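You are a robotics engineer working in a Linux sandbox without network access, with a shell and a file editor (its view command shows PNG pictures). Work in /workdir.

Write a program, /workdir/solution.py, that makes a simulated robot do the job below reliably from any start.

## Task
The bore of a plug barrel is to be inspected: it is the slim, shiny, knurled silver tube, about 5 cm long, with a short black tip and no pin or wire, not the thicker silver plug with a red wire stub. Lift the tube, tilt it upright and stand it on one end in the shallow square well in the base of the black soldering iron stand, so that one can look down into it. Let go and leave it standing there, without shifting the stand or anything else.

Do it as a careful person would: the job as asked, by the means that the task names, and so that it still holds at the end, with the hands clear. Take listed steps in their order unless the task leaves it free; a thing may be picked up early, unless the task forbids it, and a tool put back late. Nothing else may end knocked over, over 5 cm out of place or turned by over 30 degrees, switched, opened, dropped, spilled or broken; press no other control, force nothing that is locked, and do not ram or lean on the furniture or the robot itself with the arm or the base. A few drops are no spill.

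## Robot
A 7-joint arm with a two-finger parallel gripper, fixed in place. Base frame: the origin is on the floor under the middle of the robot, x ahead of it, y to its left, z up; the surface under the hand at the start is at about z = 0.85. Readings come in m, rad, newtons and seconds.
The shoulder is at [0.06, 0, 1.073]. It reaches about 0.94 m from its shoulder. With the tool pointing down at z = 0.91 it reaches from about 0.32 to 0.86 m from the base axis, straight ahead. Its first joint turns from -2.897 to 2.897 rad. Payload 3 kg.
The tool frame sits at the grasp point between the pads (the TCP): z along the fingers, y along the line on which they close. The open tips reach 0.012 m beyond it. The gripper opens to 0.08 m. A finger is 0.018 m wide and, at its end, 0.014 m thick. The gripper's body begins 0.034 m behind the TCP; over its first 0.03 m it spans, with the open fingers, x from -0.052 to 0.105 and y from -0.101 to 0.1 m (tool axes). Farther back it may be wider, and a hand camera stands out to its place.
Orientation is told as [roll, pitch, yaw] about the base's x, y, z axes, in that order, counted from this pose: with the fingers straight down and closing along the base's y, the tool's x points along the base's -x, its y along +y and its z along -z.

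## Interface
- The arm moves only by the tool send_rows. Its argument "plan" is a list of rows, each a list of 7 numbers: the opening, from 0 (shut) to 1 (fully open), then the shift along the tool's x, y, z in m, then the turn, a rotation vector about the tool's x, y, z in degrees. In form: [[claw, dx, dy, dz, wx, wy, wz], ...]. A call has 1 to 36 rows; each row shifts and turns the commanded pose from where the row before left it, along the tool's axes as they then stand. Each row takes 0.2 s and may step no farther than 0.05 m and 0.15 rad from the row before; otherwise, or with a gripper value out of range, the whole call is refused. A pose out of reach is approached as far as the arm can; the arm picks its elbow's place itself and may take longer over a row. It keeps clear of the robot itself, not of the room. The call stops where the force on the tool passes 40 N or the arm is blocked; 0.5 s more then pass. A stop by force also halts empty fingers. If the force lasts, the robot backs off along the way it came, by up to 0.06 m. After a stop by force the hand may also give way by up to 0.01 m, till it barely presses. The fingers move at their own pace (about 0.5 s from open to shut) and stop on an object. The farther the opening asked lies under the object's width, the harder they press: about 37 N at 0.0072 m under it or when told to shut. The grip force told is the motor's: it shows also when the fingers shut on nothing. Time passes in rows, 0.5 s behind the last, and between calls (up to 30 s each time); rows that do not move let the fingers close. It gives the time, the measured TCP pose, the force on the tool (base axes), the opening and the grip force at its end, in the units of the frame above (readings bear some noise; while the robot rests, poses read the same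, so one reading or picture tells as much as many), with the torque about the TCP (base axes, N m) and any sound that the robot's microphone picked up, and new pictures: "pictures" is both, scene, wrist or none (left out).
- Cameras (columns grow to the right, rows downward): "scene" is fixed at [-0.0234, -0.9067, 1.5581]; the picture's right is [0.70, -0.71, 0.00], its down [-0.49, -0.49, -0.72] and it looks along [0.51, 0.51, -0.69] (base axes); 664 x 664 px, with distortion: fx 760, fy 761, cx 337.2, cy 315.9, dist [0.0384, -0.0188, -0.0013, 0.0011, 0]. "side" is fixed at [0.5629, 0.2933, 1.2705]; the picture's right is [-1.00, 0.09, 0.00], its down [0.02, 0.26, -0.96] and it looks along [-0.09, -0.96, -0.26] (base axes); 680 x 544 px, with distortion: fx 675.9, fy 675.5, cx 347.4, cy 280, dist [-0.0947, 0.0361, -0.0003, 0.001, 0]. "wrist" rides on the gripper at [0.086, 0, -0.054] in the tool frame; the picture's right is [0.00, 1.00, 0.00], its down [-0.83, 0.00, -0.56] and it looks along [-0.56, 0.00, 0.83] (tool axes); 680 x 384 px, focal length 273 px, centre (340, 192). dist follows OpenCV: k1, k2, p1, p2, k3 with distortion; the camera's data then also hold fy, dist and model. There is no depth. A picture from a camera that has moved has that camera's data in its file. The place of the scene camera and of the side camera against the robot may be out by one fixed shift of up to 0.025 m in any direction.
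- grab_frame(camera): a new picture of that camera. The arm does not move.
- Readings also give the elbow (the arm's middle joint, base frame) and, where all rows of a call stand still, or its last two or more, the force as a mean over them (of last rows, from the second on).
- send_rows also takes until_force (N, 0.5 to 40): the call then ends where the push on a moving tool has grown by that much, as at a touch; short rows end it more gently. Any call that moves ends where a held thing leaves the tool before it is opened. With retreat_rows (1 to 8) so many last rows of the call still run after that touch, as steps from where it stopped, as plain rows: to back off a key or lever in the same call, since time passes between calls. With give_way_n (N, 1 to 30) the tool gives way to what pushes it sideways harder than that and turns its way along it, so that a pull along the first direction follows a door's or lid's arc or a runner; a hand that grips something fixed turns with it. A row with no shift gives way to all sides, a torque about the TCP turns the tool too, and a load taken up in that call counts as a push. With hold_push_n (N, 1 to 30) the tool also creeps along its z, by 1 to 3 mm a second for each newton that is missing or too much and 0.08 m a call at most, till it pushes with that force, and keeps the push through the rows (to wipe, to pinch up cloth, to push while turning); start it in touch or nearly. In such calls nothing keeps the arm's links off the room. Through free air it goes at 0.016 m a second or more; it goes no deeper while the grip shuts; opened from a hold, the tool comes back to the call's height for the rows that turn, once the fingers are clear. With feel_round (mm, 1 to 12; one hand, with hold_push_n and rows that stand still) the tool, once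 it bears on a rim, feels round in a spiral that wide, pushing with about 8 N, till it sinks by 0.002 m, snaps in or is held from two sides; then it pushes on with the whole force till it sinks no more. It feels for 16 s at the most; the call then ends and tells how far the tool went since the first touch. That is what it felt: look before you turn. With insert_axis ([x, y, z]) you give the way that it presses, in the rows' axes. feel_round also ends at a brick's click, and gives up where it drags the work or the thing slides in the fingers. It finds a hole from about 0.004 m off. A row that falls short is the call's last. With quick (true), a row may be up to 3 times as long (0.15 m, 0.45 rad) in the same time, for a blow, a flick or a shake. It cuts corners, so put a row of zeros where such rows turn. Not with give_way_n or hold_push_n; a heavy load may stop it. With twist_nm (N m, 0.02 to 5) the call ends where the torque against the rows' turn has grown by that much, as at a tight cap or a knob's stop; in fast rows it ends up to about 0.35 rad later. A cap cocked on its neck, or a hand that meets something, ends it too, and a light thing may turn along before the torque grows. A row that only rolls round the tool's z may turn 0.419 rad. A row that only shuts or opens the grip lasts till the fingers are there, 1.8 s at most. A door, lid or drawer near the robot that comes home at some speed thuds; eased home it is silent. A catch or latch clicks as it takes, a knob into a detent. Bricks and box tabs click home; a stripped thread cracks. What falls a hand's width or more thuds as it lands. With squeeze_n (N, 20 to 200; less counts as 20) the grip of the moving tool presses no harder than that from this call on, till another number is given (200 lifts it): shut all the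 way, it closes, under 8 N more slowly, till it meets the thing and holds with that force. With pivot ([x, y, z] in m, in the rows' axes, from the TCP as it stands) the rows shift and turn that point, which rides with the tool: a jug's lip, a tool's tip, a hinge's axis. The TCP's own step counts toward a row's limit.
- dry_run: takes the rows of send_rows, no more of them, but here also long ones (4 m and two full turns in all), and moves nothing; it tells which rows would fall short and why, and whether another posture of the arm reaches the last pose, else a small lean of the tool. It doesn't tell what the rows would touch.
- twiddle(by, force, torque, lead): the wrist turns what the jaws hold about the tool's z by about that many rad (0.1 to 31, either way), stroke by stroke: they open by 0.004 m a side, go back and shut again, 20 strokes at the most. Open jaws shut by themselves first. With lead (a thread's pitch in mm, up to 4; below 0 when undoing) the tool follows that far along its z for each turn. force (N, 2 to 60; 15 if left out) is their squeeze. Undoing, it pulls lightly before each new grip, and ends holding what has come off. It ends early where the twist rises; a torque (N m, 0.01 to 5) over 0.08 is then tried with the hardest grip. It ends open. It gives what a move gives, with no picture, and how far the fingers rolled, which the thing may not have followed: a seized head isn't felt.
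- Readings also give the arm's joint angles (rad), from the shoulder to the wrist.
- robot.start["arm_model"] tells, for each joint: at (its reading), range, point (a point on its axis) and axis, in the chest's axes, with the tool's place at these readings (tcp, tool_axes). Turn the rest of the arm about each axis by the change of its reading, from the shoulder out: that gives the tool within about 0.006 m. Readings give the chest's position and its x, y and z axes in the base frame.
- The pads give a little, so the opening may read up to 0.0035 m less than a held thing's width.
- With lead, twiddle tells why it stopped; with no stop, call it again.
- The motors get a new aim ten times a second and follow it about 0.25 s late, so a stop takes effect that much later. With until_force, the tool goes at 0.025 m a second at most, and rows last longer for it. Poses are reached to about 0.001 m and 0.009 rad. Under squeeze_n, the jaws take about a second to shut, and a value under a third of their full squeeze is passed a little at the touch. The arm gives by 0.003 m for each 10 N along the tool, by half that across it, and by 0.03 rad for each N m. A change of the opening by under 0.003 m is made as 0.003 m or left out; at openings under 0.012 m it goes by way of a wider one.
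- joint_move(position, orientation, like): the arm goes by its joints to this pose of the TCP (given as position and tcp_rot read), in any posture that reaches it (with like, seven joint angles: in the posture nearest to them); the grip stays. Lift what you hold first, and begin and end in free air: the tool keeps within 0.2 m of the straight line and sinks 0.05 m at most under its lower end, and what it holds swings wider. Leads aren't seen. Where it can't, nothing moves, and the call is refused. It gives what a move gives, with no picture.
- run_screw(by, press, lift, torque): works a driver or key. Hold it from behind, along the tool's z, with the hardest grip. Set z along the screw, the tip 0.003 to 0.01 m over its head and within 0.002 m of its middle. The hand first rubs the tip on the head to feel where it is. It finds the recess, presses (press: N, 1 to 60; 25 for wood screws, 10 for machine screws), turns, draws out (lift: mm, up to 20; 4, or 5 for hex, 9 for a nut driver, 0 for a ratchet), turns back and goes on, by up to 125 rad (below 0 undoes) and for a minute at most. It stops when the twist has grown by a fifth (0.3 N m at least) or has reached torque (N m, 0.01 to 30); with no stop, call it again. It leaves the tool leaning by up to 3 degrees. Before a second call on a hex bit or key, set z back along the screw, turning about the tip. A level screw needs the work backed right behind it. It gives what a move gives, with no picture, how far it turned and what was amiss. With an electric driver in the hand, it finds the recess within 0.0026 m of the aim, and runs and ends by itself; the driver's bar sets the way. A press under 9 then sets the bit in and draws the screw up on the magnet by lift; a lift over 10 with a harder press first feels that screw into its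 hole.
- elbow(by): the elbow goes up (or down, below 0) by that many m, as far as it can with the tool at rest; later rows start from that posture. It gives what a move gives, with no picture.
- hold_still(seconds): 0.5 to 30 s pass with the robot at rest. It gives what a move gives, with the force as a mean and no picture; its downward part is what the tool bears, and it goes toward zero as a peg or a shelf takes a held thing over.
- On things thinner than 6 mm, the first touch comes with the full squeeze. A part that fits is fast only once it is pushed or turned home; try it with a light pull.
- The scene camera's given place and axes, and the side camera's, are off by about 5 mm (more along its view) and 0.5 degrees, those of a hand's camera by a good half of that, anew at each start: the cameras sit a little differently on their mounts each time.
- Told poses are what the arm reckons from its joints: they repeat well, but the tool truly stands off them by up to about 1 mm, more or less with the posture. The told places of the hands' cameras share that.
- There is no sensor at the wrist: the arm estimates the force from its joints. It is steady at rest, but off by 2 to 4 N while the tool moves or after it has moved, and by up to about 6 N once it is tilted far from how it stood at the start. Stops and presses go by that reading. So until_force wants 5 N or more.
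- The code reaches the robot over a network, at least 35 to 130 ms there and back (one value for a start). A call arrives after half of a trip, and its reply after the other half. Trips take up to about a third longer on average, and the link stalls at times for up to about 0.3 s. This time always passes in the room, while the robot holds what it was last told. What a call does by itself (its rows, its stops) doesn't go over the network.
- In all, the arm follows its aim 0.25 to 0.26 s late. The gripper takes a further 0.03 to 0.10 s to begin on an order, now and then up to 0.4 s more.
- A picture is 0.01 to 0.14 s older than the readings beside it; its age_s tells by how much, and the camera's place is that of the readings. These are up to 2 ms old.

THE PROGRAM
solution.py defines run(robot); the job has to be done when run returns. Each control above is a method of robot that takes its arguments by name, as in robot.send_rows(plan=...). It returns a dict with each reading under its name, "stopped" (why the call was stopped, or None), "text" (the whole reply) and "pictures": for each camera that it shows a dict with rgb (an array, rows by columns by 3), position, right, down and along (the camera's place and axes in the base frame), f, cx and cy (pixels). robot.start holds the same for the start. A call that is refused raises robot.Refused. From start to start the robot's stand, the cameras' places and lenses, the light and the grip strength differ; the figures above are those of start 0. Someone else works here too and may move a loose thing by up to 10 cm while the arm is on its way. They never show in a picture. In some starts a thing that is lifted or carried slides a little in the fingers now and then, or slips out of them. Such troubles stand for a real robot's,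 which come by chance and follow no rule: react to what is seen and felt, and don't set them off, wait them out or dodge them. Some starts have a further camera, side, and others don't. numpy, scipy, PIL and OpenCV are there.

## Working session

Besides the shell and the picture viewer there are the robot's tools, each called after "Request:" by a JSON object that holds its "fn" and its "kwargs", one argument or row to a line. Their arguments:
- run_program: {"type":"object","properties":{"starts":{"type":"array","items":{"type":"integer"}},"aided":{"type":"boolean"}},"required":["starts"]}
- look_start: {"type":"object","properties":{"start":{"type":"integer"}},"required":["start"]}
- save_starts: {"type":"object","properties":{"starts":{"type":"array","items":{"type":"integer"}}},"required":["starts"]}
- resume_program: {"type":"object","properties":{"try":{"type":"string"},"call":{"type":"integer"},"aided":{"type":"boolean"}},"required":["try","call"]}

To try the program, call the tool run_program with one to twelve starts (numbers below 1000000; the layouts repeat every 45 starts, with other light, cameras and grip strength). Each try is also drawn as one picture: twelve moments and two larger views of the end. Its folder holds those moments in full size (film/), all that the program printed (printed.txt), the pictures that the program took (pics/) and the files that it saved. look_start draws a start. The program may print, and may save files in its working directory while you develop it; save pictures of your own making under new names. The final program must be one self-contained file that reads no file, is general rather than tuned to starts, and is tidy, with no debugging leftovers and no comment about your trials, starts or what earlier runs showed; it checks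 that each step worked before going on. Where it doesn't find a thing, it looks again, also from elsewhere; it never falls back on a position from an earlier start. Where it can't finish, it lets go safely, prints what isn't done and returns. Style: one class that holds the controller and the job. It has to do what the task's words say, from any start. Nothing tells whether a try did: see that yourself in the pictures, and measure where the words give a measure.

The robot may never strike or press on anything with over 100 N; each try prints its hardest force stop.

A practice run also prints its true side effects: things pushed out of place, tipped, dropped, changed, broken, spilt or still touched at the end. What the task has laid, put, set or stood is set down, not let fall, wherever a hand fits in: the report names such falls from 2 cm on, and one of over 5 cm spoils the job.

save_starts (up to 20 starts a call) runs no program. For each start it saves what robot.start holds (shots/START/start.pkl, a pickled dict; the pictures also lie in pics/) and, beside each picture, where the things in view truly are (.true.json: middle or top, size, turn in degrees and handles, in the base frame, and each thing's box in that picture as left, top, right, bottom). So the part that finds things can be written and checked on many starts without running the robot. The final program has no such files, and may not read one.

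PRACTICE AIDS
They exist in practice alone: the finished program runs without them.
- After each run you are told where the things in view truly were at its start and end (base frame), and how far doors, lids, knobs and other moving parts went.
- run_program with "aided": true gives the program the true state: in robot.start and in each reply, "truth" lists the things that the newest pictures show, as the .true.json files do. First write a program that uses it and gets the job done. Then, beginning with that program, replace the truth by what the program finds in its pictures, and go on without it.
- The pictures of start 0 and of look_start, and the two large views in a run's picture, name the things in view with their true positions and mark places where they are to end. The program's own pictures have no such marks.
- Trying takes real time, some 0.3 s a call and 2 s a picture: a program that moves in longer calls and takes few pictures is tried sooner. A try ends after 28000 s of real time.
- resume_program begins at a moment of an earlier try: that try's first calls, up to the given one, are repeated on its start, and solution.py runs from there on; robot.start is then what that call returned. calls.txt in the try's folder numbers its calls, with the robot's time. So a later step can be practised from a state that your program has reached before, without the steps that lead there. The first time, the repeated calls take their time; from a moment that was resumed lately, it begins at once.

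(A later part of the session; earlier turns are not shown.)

Request:
{"fn": "run_program", "kwargs": {
  "starts": [0,1,2,3,4,6,7,8],
  "aided": true
}}

```text
start 0: the program ran to its end; ended at 165 s after 91 calls; force stops 0; side effects: none; picture: runs/016_start0/film.png
truly, at the start (base frame, m): knurled plug barrel middle [0.644, -0.522, 0.857], turned 86.0 degrees; iron stand sponge well top [0.349, -0.738, 0.861], turned 167.0 degrees; pliers arm middle [0.577, -0.31, 0.854], turned to -0.0 degrees (shut 0.0, open 30.0); usb plug middle [0.459, -0.359, 0.854], turned 7.0 degrees; long-nose pliers middle [0.605, -0.316, 0.854], turned -135.0 degrees; usb lead middle [0.533, -0.377, 0.853]; battery tester middle [0.735, -0.056, 0.861], turned -135.0 degrees; sprung tester contact middle [0.739, -0.024, 0.868], slid to -0.0 (shut 0.0, open 0.003); soldering iron middle [0.598, -0.336, 0.871], turned 92.0 degrees; small clear bag middle [0.495, -0.419, 0.85], its own corners [[0.506, -0.363, 0.85], [0.44, -0.433, 0.85], [0.485, -0.475, 0.85], [0.551, -0.406, 0.85]], 100% lying open; mini usb plug middle [0.419, -0.437, 0.854], turned -61.0 degrees
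truly, at the end (base frame, m): knurled plug barrel middle [0.348, -0.738, 0.885], turned -13.0 degrees; iron stand sponge well top [0.349, -0.738, 0.861], turned 167.0 degrees; soldering iron cord middle [0.31, -0.68, 0.856]; soldering iron stand middle [0.39, -0.748, 0.906], turned 167.0 degrees; new brass piezo disc middle [0.089, -0.626, 0.85], turned -135.0 degrees; clear plastic tub middle [0.419, -0.602, 0.879], turned -135.0 degrees; jack plug of the blue cable middle [0.337, -0.882, 0.857], turned -157.0 degrees; taped red lead middle [0.419, -0.601, 0.862], turned -135.0 degrees; string of hot glue middle [0.445, -0.66, 0.851], turned -135.0 degrees; brass tip cleaner middle [0.011, -0.732, 0.859], turned -135.0 degrees; tip cleaner tray middle [0.011, -0.732, 0.854], turned -135.0 degrees; blue microphone cable middle [0.466, -0.77, 0.854]; small jack plug middle [0.371, -0.489, 0.855], turned -141.0 degrees; test amplifier middle [0.096, -0.944, 0.873], turned -135.0 degrees; taped splice middle [0.503, -0.674, 0.853], turned -135.0 degrees; twin lead middle [0.483, -0.595, 0.852]
truly, parts that move: pliers arm turns from 0 (shut) to 30 (open) degrees: -0 at the start, -0 to -0 on the way, -0 at the end; sprung tester contact slides from 0 (shut) to 3 (open) mm: -0 at the start, -0 to -0 on the way, -0 at the end; top right small parts cabinet drawer slides from 0 (shut) to 125 (open) mm: 0 at the start, 0 to 0 on the way, 0 at the end; middle right small parts cabinet drawer slides from 0 (shut) to 125 (open) mm: 0 at the start, 0 to 0 on the way, 0 at the end; wire stripper lever turns from 0 (shut) to 11 (open) degrees: -0 at the start, -0 to -0 on the way, -0 at the end; recorder erase key slides from 0 (shut) to 1 (open) mm: -0 at the start, -0 to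 -0 on the way, -0 at the end; recorder mark key slides from 0 (shut) to 1 (open) mm: -0 at the start, -0 to -0 on the way, -0 at the end; recorder file key slides from 0 (shut) to 1 (open) mm: -0 at the start, -0 to -0 on the way, -0 at the end
FAULT lift2
DROP at [0.2601, -0.4108, 0.9212]
Setback: the tube slipped out of the fingers.
Done: the tube stands upright in the well.

start 1: the program ran to its end; ended at 166 s after 93 calls; force stops 0; side effects: none; picture: runs/016_start1/film.png
truly, at the start (base frame, m): knurled plug barrel middle [0.715, -0.452, 0.857], turned 86.0 degrees; iron stand sponge well top [0.419, -0.667, 0.861], turned 167.0 degrees; small jack plug middle [0.442, -0.419, 0.855], turned -142.0 degrees; mini usb plug middle [0.489, -0.366, 0.854], turned -61.0 degrees; clear plastic tub middle [0.49, -0.531, 0.879], turned -135.0 degrees; taped red lead middle [0.49, -0.53, 0.862], turned -135.0 degrees; recorder power key middle [0.571, -0.407, 0.879], slid to -0.0 (shut 0.0, open 0.001); usb plug middle [0.53, -0.289, 0.854], turned 7.0 degrees; new brass piezo disc middle [0.159, -0.555, 0.85], turned -135.0 degrees; recorder gain minus key middle [0.575, -0.422, 0.879], slid to -0.0 (shut 0.0, open 0.001); soldering iron cord middle [0.38, -0.609, 0.856]; recorder file key middle [0.583, -0.404, 0.879], slid to -0.0 (shut 0.0, open 0.001); recorder gain plus key middle [0.586, -0.42, 0.879], slid to -0.0 (shut 0.0, open 0.001); recorder record key middle [0.582, -0.443, 0.879], slid to -0.0 (shut 0.0, open 0.001); recorder mark key middle [0.595, -0.401, 0.879], slid to -0.0 (shut 0.0, open 0.001); thick black insulation offcut middle [0.54, -0.491, 0.852], turned -135.0 degrees
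truly, at the end (base frame, m): knurled plug barrel middle [0.419, -0.668, 0.885], turned -146.0 degrees; iron stand sponge well top [0.419, -0.667, 0.861], turned 167.0 degrees; soldering iron cord middle [0.38, -0.609, 0.856]; soldering iron stand middle [0.46, -0.677, 0.906], turned 167.0 degrees; new brass piezo disc middle [0.159, -0.555, 0.85], turned -135.0 degrees; clear plastic tub middle [0.49, -0.531, 0.879], turned -135.0 degrees; jack plug of the blue cable middle [0.408, -0.812, 0.857], turned -157.0 degrees; taped red lead middle [0.49, -0.53, 0.862], turned -135.0 degrees; amplifier gain knob middle [0.184, -0.851, 0.903], turned to 0.0 degrees (shut 0.0, open 270.0); string of hot glue middle [0.516, -0.589, 0.851], turned -135.0 degrees; brass tip cleaner middle [0.081, -0.661, 0.859], turned -135.0 degrees; tip cleaner tray middle [0.081, -0.661, 0.854], turned -135.0 degrees; blue microphone cable middle [0.537, -0.699, 0.854]; test amplifier middle [0.166, -0.873, 0.873], turned -135.0 degrees; small jack plug middle [0.442, -0.419, 0.855], turned -142.0 degrees; taped splice middle [0.574, -0.604, 0.853], turned -135.0 degrees
truly, parts that move: recorder power key slides from 0 (shut) to 1 (open) mm: -0 at the start, -0 to -0 on the way, -0 at the end; recorder gain minus key slides from 0 (shut) to 1 (open) mm: -0 at the start, -0 to -0 on the way, -0 at the end; recorder file key slides from 0 (shut) to 1 (open) mm: -0 at the start, -0 to -0 on the way, -0 at the end; recorder gain plus key slides from 0 (shut) to 1 (open) mm: -0 at the start, -0 to -0 on the way, -0 at the end; recorder record key slides from 0 (shut) to 1 (open) mm: -0 at the start, -0 to -0 on the way, -0 at the end; recorder mark key slides from 0 (shut) to 1 (open) mm: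 -0 at the start, -0 to -0 on the way, -0 at the end; sprung tester contact slides from 0 (shut) to 3 (open) mm: -0 at the start, -0 to -0 on the way, -0 at the end; pliers arm turns from 0 (shut) to 30 (open) degrees: -0 at the start, -0 to -0 on the way, -0 at the end
FAULT turn
DROP at [0.2705, -0.4079, 0.9407]
Setback: the tube slipped out of the fingers.
Done: the tube stands upright in the well.

start 2: the program ran to its end; ended at 190 s after 107 calls; force stops 0; side effects: none; picture: runs/016_start2/film.png
truly, at the start (base frame, m): knurled plug barrel middle [0.679, -0.487, 0.857], turned 86.0 degrees; iron stand sponge well top [0.384, -0.703, 0.861], turned 167.0 degrees; small jack plug middle [0.406, -0.454, 0.855], turned -141.0 degrees; new brass piezo disc middle [0.124, -0.59, 0.85], turned -135.0 degrees; mini usb plug middle [0.454, -0.401, 0.854], turned -61.0 degrees; soldering iron cord middle [0.345, -0.645, 0.856]; clear plastic tub middle [0.454, -0.567, 0.879], turned -135.0 degrees; taped red lead middle [0.455, -0.565, 0.862], turned -135.0 degrees; usb plug middle [0.495, -0.324, 0.854], turned 7.0 degrees; recorder gain minus key middle [0.54, -0.457, 0.879], slid to -0.0 (shut 0.0, open 0.001); recorder record key middle [0.547, -0.478, 0.879], slid to -0.0 (shut 0.0, open 0.001); recorder gain plus key middle [0.551, -0.455, 0.879], slid to -0.0 (shut 0.0, open 0.001); small clear bag middle [0.531, -0.384, 0.85], its own corners [[0.541, -0.328, 0.85], [0.475, -0.397, 0.85], [0.52, -0.44, 0.85], [0.586, -0.37, 0.85]], 100% lying open; brass tip cleaner middle [0.046, -0.696, 0.859], turned -135.0 degrees; usb lead end middle [0.536, -0.443, 0.854]; tip cleaner tray middle [0.046, -0.696, 0.854], turned -135.0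 degrees
truly, at the end (base frame, m): knurled plug barrel middle [0.384, -0.702, 0.885], turned -13.0 degrees; iron stand sponge well top [0.384, -0.703, 0.861], turned 167.0 degrees; soldering iron cord middle [0.345, -0.645, 0.856]; soldering iron stand middle [0.425, -0.712, 0.906], turned 167.0 degrees; new brass piezo disc middle [0.124, -0.59, 0.85], turned -135.0 degrees; clear plastic tub middle [0.454, -0.567, 0.879], turned -135.0 degrees; jack plug of the blue cable middle [0.373, -0.847, 0.857], turned -157.0 degrees; taped red lead middle [0.455, -0.565, 0.862], turned -135.0 degrees; amplifier power key middle [0.128, -0.865, 0.895], slid to -0.0 (shut 0.0, open 0.001); string of hot glue middle [0.481, -0.625, 0.851], turned -135.0 degrees; amplifier gain knob middle [0.149, -0.887, 0.903], turned to 0.0 degrees (shut 0.0, open 270.0); brass tip cleaner middle [0.046, -0.696, 0.859], turned -135.0 degrees; tip cleaner tray middle [0.046, -0.696, 0.854], turned -135.0 degrees; blue microphone cable middle [0.502, -0.735, 0.854]; small jack plug middle [0.406, -0.454, 0.855], turned -141.0 degrees; test amplifier middle [0.131, -0.909, 0.873], turned -135.0 degrees
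truly, parts that move: recorder gain minus key slides from 0 (shut) to 1 (open) mm: -0 at the start, -0 to -0 on the way, -0 at the end; recorder record key slides from 0 (shut) to 1 (open) mm: -0 at the start, -0 to -0 on the way, -0 at the end; recorder gain plus key slides from 0 (shut) to 1 (open) mm: -0 at the start, -0 to -0 on the way, -0 at the end; sprung tester contact slides from 0 (shut) to 3 (open) mm: -0 at the start, -0 to -0 on the way, -0 at the end; pliers arm turns from 0 (shut) to 30 (open) degrees: -0 at the start, -0 to -0 on the way, -0 at the end; wire stripper lever turns from 0 (shut) to 11 (open) degrees: -0 at the start, -0 to -0 on the way, -0 at the end; top right small parts cabinet drawer slides from 0 (shut) to 125 (open) mm: 0 at the start, 0 to 0 on the way, 0 at the end; recorder play key slides from 0 (shut) to 1 (open) mm: -0 at the start, -0 to -0 on the way, -0 at the end
FAULT blind_held
Setback: the tube and the well were not both seen as they should be.
Done: the tube stands upright in the well.

start 3: the program ran to its end; ended at 169 s after 93 calls; force stops 0; side effects: none; picture: runs/016_start3/film.png
truly, at the start (base frame, m): knurled plug barrel middle [0.644, -0.522, 0.857], turned 86.0 degrees; iron stand sponge well top [0.348, -0.738, 0.861], turned 167.0 degrees; small jack plug middle [0.371, -0.489, 0.855], turned -142.0 degrees; mini usb plug middle [0.419, -0.437, 0.854], turned -61.0 degrees; usb plug middle [0.459, -0.36, 0.854], turned 7.0 degrees; recorder power key middle [0.501, -0.477, 0.879], slid to -0.0 (shut 0.0, open 0.001); new brass piezo disc middle [0.088, -0.626, 0.85], turned -135.0 degrees; clear plastic tub middle [0.419, -0.602, 0.879], turned -135.0 degrees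; recorder gain minus key middle [0.505, -0.493, 0.879], slid to -0.0 (shut 0.0, open 0.001); recorder file key middle [0.512, -0.475, 0.879], slid to -0.0 (shut 0.0, open 0.001); small clear bag middle [0.495, -0.419, 0.85], its own corners [[0.506, -0.363, 0.85], [0.44, -0.433, 0.85], [0.485, -0.476, 0.85], [0.551, -0.406, 0.85]], 100% lying open
truly, at the end (base frame, m): knurled plug barrel middle [0.347, -0.738, 0.885], turned -58.0 degrees; iron stand sponge well top [0.348, -0.738, 0.861], turned 167.0 degrees; soldering iron cord middle [0.31, -0.68, 0.856]; soldering iron stand middle [0.39, -0.748, 0.906], turned 167.0 degrees; new brass piezo disc middle [0.088, -0.626, 0.85], turned -135.0 degrees; clear plastic tub middle [0.419, -0.602, 0.879], turned -135.0 degrees; jack plug of the blue cable middle [0.337, -0.883, 0.857], turned -157.0 degrees; taped red lead middle [0.419, -0.601, 0.862], turned -135.0 degrees; string of hot glue middle [0.445, -0.66, 0.851], turned -135.0 degrees; amplifier gain knob middle [0.113, -0.922, 0.903], turned to 0.0 degrees (shut 0.0, open 270.0); brass tip cleaner middle [0.011, -0.732, 0.859], turned -135.0 degrees; tip cleaner tray middle [0.011, -0.732, 0.854], turned -135.0 degrees; blue microphone cable middle [0.466, -0.77, 0.854]; test amplifier middle [0.095, -0.944, 0.873], turned -135.0 degrees; small jack plug middle [0.371, -0.489, 0.855], turned -142.0 degrees; taped splice middle [0.503, -0.674, 0.853], turned -135.0 degrees
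truly, parts that move: recorder power key slides from 0 (shut) to 1 (open) mm: -0 at the start, -0 to -0 on the way, -0 at the end; recorder gain minus key slides from 0 (shut) to 1 (open) mm: -0 at the start, -0 to -0 on the way, -0 at the end; recorder file key slides from 0 (shut) to 1 (open) mm: -0 at the start, -0 to -0 on the way, -0 at the end; pliers arm turns from 0 (shut) to 30 (open) degrees: -0 at the start, -0 to -0 on the way, -0 at the end; top right small parts cabinet drawer slides from 0 (shut) to 125 (open) mm: 0 at the start, 0 to 0 on the way, 0 at the end; middle right small parts cabinet drawer slides from 0 (shut) to 125 (open) mm: 0 at the start, 0 to 0 on the way, 0 at the end; top middle small parts cabinet drawer slides from 0 (shut) to 125 (open) mm: 0 at the start, 0 to 0 on the way, 0 at the end; sprung tester contact slides from 0 (shut) to 3 (open) mm: -0 at the start, -0 to -0 on the way, -0 at the end
FAULT turn
DROP at [0.2515, -0.4084, 0.9403]
Setback: the tube slipped out of the fingers.
Done: the tube stands upright in the well.

start 4: the program ran to its end; ended at 128 s after 67 calls; force stops 0; side effects: none; picture: runs/016_start4/film.png
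truly, at the start (base frame, m): knurled plug barrel middle [0.715, -0.452, 0.857], turned 86.0 degrees; iron stand sponge well top [0.419, -0.667, 0.861], turned 167.0 degrees; new brass piezo disc middle [0.159, -0.555, 0.85], turned -135.0 degrees; brass tip cleaner middle [0.081, -0.661, 0.859], turned -135.0 degrees; tip cleaner tray middle [0.081, -0.661, 0.854], turned -135.0 degrees; spool of solder middle [0.05, -0.771, 0.864], turned -135.0 degrees; amplifier power key middle [0.164, -0.829, 0.895], slid to -0.0 (shut 0.0, open 0.001)
truly, at the end (base frame, m): knurled plug barrel middle [0.419, -0.667, 0.885], turned -13.0 degrees; iron stand sponge well top [0.419, -0.667, 0.861], turned 167.0 degrees; soldering iron cord middle [0.381, -0.609, 0.856]; soldering iron stand middle [0.461, -0.677, 0.906], turned 167.0 degrees; new brass piezo disc middle [0.159, -0.555, 0.85], turned -135.0 degrees; clear plastic tub middle [0.49, -0.531, 0.879], turned -135.0 degrees; jack plug of the blue cable middle [0.408, -0.812, 0.857], turned -157.0 degrees; taped red lead middle [0.49, -0.53, 0.862], turned -135.0 degrees; string of hot glue middle [0.516, -0.589, 0.851], turned -135.0 degrees; amplifier gain knob middle [0.184, -0.851, 0.903], turned to 0.0 degrees (shut 0.0, open 270.0); brass tip cleaner middle [0.081, -0.661, 0.859], turned -135.0 degrees; tip cleaner tray middle [0.081, -0.661, 0.854], turned -135.0 degrees; blue microphone cable middle [0.537, -0.699, 0.854]; small jack plug middle [0.442, -0.419, 0.855], turned -141.0 degrees; test amplifier middle [0.166, -0.873, 0.873], turned -135.0 degrees; taped splice middle [0.574, -0.603, 0.853], turned -135.0 degrees
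truly, parts that move: amplifier power key slides from 0 (shut) to 1 (open) mm: -0 at the start, -0 to -0 on the way, -0 at the end; recorder erase key slides from 0 (shut) to 1 (open) mm: -0 at the start, -0 to -0 on the way, -0 at the end; recorder mark key slides from 0 (shut) to 1 (open) mm: -0 at the start, -0 to -0 on the way, -0 at the end; pliers arm turns from 0 (shut) to 30 (open) degrees: -0 at the start, -0 to -0 on the way, -0 at the end; recorder file key slides from 0 (shut) to 1 (open) mm: -0 at the start, -0 to -0 on the way, -0 at the end; recorder power key slides from 0 (shut) to 1 (open) mm: -0 at the start, -0 to -0 on the way, -0 at the end; recorder gain plus key slides from 0 (shut) to 1 (open) mm: -0 at the start, -0 to -0 on the way, -0 at the end; recorder record key slides from 0 (shut) to 1 (open) mm: -0 at the start, -0 to -0 on the way, -0 at the end
FAULT blind_tube
Done: the tube stands upright in the well.

start 6: the program ran to its end; ended at 175 s after 93 calls; force stops 0; side effects: none; picture: runs/016_start6/film.png
truly, at the start (base frame, m): knurled plug barrel middle [0.644, -0.522, 0.857], turned 86.0 degrees; iron stand sponge well top [0.349, -0.738, 0.861], turned 167.0 degrees; usb plug middle [0.459, -0.359, 0.854], turned 7.0 degrees; mini usb plug middle [0.419, -0.437, 0.854], turned -61.0 degrees; small jack plug middle [0.371, -0.489, 0.855], turned -141.0 degrees; small clear bag middle [0.495, -0.419, 0.85], its own corners [[0.506, -0.363, 0.85], [0.44, -0.433, 0.85], [0.485, -0.475, 0.85], [0.551, -0.406, 0.85]], 100% lying open; usb lead middle [0.533, -0.377, 0.853]; recorder power key middle [0.501, -0.477, 0.879], slid to -0.0 (shut 0.0, open 0.001); pliers arm middle [0.577, -0.31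, 0.854], turned to -0.0 degrees (shut 0.0, open 30.0); recorder file key middle [0.512, -0.475, 0.879], slid to -0.0 (shut 0.0, open 0.001); recorder mark key middle [0.524, -0.472, 0.879], slid to -0.0 (shut 0.0, open 0.001); recorder gain minus key middle [0.505, -0.493, 0.879], slid to -0.0 (shut 0.0, open 0.001); recorder erase key middle [0.536, -0.469, 0.88], slid to -0.0 (shut 0.0, open 0.001); recorder gain plus key middle [0.516, -0.49, 0.879], slid to -0.0 (shut 0.0, open 0.001); pocket audio recorder middle [0.519, -0.476, 0.866], turned 13.0 degrees; usb lead end middle [0.5, -0.478, 0.854]
truly, at the end (base frame, m): knurled plug barrel middle [0.348, -0.738, 0.885], turned -14.0 degrees; iron stand sponge well top [0.349, -0.738, 0.861], turned 167.0 degrees; soldering iron cord middle [0.31, -0.68, 0.856]; soldering iron stand middle [0.39, -0.748, 0.906], turned 167.0 degrees; new brass piezo disc middle [0.089, -0.626, 0.85], turned -135.0 degrees; clear plastic tub middle [0.419, -0.602, 0.879], turned -135.0 degrees; jack plug of the blue cable middle [0.337, -0.882, 0.857], turned -157.0 degrees; taped red lead middle [0.419, -0.601, 0.862], turned -135.0 degrees; string of hot glue middle [0.445, -0.66, 0.851], turned -135.0 degrees; amplifier gain knob middle [0.113, -0.922, 0.903], turned to 0.0 degrees (shut 0.0, open 270.0); brass tip cleaner middle [0.011, -0.732, 0.859], turned -135.0 degrees; tip cleaner tray middle [0.011, -0.732, 0.854], turned -135.0 degrees; blue microphone cable middle [0.466, -0.77, 0.854]; small jack plug middle [0.371, -0.489, 0.855], turned -141.0 degrees; test amplifier middle [0.096, -0.944, 0.873], turned -135.0 degrees; taped splice middle [0.503, -0.674, 0.853], turned -135.0 degrees
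truly, parts that move: recorder power key slides from 0 (shut) to 1 (open) mm: -0 at the start, -0 to -0 on the way, -0 at the end; pliers arm turns from 0 (shut) to 30 (open) degrees: -0 at the start, -0 to -0 on the way, -0 at the end; recorder file key slides from 0 (shut) to 1 (open) mm: -0 at the start, -0 to -0 on the way, -0 at the end; recorder mark key slides from 0 (shut) to 1 (open) mm: -0 at the start, -0 to -0 on the way, -0 at the end; recorder gain minus key slides from 0 (shut) to 1 (open) mm: -0 at the start, -0 to -0 on the way, -0 at the end; recorder erase key slides from 0 (shut) to 1 (open) mm: -0 at the start, -0 to -0 on the way, -0 at the end; recorder gain plus key slides from 0 (shut) to 1 (open) mm: -0 at the start, -0 to -0 on the way, -0 at the end; sprung tester contact slides from 0 (shut) to 3 (open) mm: -0 at the start, -0 to -0 on the way, -0 at the end
FAULT turn
DROP at [0.2562, -0.4143, 0.9403]
Setback: the tube slipped out of the fingers.
Done: the tube stands upright in the well.

start 7: the program ran to its end; ended at 199 s after 106 calls; force stops 0; side effects: none; picture: runs/016_start7/film.png
truly, at the start (base frame, m): knurled plug barrel middle [0.715, -0.452, 0.857], turned 86.0 degrees; iron stand sponge well top [0.419, -0.667, 0.861], turned 167.0 degrees; small jack plug middle [0.442, -0.419, 0.855], turned -141.0 degrees; new brass piezo disc middle [0.159, -0.555, 0.85], turned -135.0 degrees; mini usb plug middle [0.489, -0.366, 0.854], turned -61.0 degrees; usb plug middle [0.53, -0.289, 0.854], turned 7.0 degrees
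truly, at the end (base frame, m): knurled plug barrel middle [0.419, -0.666, 0.885], turned -13.0 degrees; iron stand sponge well top [0.419, -0.667, 0.861], turned 167.0 degrees; soldering iron cord middle [0.381, -0.609, 0.856]; soldering iron stand middle [0.461, -0.677, 0.906], turned 167.0 degrees; new brass piezo disc middle [0.159, -0.555, 0.85], turned -135.0 degrees; clear plastic tub middle [0.49, -0.531, 0.879], turned -135.0 degrees; jack plug of the blue cable middle [0.408, -0.812, 0.857], turned -157.0 degrees; taped red lead middle [0.49, -0.53, 0.862], turned -135.0 degrees; string of hot glue middle [0.516, -0.589, 0.851], turned -135.0 degrees; amplifier power key middle [0.164, -0.829, 0.895], slid to -0.0 (shut 0.0, open 0.001); amplifier gain knob middle [0.184, -0.851, 0.903], turned to 0.0 degrees (shut 0.0, open 270.0); brass tip cleaner middle [0.081, -0.661, 0.859], turned -135.0 degrees; tip cleaner tray middle [0.081, -0.661, 0.854], turned -135.0 degrees; blue microphone cable middle [0.537, -0.699, 0.854]; small jack plug middle [0.442, -0.419, 0.855], turned -141.0 degrees; test amplifier middle [0.166, -0.873, 0.873], turned -135.0 degrees
truly, parts that move: pliers arm turns from 0 (shut) to 30 (open) degrees: -0 at the start, -0 to -0 on the way, -0 at the end; recorder erase key slides from 0 (shut) to 1 (open) mm: -0 at the start, -0 to -0 on the way, -0 at the end; recorder mark key slides from 0 (shut) to 1 (open) mm: -0 at the start, -0 to -0 on the way, -0 at the end; recorder file key slides from 0 (shut) to 1 (open) mm: -0 at the start, -0 to -0 on the way, -0 at the end; recorder power key slides from 0 (shut) to 1 (open) mm: -0 at the start, -0 to -0 on the way, -0 at the end; recorder gain plus key slides from 0 (shut) to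 1 (open) mm: -0 at the start, -0 to -0 on the way, -0 at the end; recorder record key slides from 0 (shut) to 1 (open) mm: -0 at the start, -0 to -0 on the way, -0 at the end; recorder gain minus key slides from 0 (shut) to 1 (open) mm: -0 at the start, -0 to -0 on the way, -0 at the end
FAULT blind_held
Setback: the tube and the well were not both seen as they should be.
Done: the tube stands upright in the well.

start 8: the program ran to its end; ended at 163 s after 91 calls; force stops 0; side effects: none; picture: runs/016_start8/film.png
truly, at the start (base frame, m): knurled plug barrel middle [0.679, -0.487, 0.857], turned 86.0 degrees; iron stand sponge well top [0.384, -0.703, 0.861], turned 167.0 degrees; pliers arm middle [0.612, -0.275, 0.854], turned to -0.0 degrees (shut 0.0, open 30.0); usb plug middle [0.495, -0.324, 0.854], turned 7.0 degrees; long-nose pliers middle [0.641, -0.281, 0.854], turned -135.0 degrees; usb lead middle [0.569, -0.342, 0.853]; soldering iron middle [0.633, -0.301, 0.871], turned 92.0 degrees; small clear bag middle [0.531, -0.384, 0.85], its own corners [[0.541, -0.328, 0.85], [0.475, -0.397, 0.85], [0.52, -0.44, 0.85], [0.586, -0.37, 0.85]], 100% lying open; ferrite bead middle [0.608, -0.392, 0.858], turned -94.0 degrees; mini usb plug middle [0.454, -0.401, 0.854], turned -61.0 degrees; recorder gain plus key middle [0.551, -0.455, 0.879], slid to -0.0 (shut 0.0, open 0.001); pocket audio recorder middle [0.555, -0.441, 0.866], turned 13.0 degrees; bare jack plug middle [0.59, -0.413, 0.855], turned -90.0 degrees; recorder gain minus key middle [0.54, -0.457, 0.879], slid to -0.0 (shut 0.0, open 0.001); usb lead end middle [0.536, -0.443, 0.854]; recorder play key middle [0.577, -0.471, 0.88], slid to -0.0 (shut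 0.0, open 0.001)
truly, at the end (base frame, m): knurled plug barrel middle [0.383, -0.702, 0.885], turned -13.0 degrees; iron stand sponge well top [0.384, -0.703, 0.861], turned 167.0 degrees; soldering iron cord middle [0.345, -0.646, 0.856]; soldering iron stand middle [0.425, -0.712, 0.906], turned 167.0 degrees; new brass piezo disc middle [0.124, -0.59, 0.85], turned -135.0 degrees; clear plastic tub middle [0.454, -0.567, 0.879], turned -135.0 degrees; jack plug of the blue cable middle [0.373, -0.847, 0.857], turned -157.0 degrees; taped red lead middle [0.455, -0.565, 0.862], turned -135.0 degrees; amplifier power key middle [0.128, -0.865, 0.895], slid to -0.0 (shut 0.0, open 0.001); string of hot glue middle [0.481, -0.625, 0.851], turned -135.0 degrees; amplifier gain knob middle [0.149, -0.887, 0.903], turned to 0.0 degrees (shut 0.0, open 270.0); brass tip cleaner middle [0.046, -0.696, 0.859], turned -135.0 degrees; tip cleaner tray middle [0.046, -0.696, 0.854], turned -135.0 degrees; blue microphone cable middle [0.502, -0.735, 0.854]; test amplifier middle [0.131, -0.909, 0.873], turned -135.0 degrees; small jack plug middle [0.406, -0.454, 0.855], turned -141.0 degrees
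truly, parts that move: pliers arm turns from 0 (shut) to 30 (open) degrees: -0 at the start, -0 to -0 on the way, -0 at the end; recorder gain plus key slides from 0 (shut) to 1 (open) mm: -0 at the start, -0 to -0 on the way, -0 at the end; recorder gain minus key slides from 0 (shut) to 1 (open) mm: -0 at the start, -0 to -0 on the way, -0 at the end; recorder play key slides from 0 (shut) to 1 (open) mm: -0 at the start, -0 to -0 on the way, -0 at the end; sprung tester contact slides from 0 (shut) to 3 (open) mm: -0 at the start, -0 to -0 on the way, -0 at the end; wire stripper lever turns from 0 (shut) to 11 (open) degrees: -0 at the start, -0 to -0 on the way, -0 at the end; recorder erase key slides from 0 (shut) to 1 (open) mm: -0 at the start, -0 to -0 on the way, -0 at the end; recorder mark key slides from 0 (shut) to 1 (open) mm: -0 at the start, -0 to -0 on the way, -0 at the end
FAULT lift2
DROP at [0.2764, -0.3992, 0.8851]
Setback: the tube slipped out of the fingers.
Done: the tube stands upright in the well.
```

```bash
cd /workdir && (cat core.py tail_log.py tail_fault.py; echo 'KINDS = ["lift1", "lift1", "carry"]'; echo 'ATTEMPTS = 5') > solution.py
```

```text
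(no output)
```

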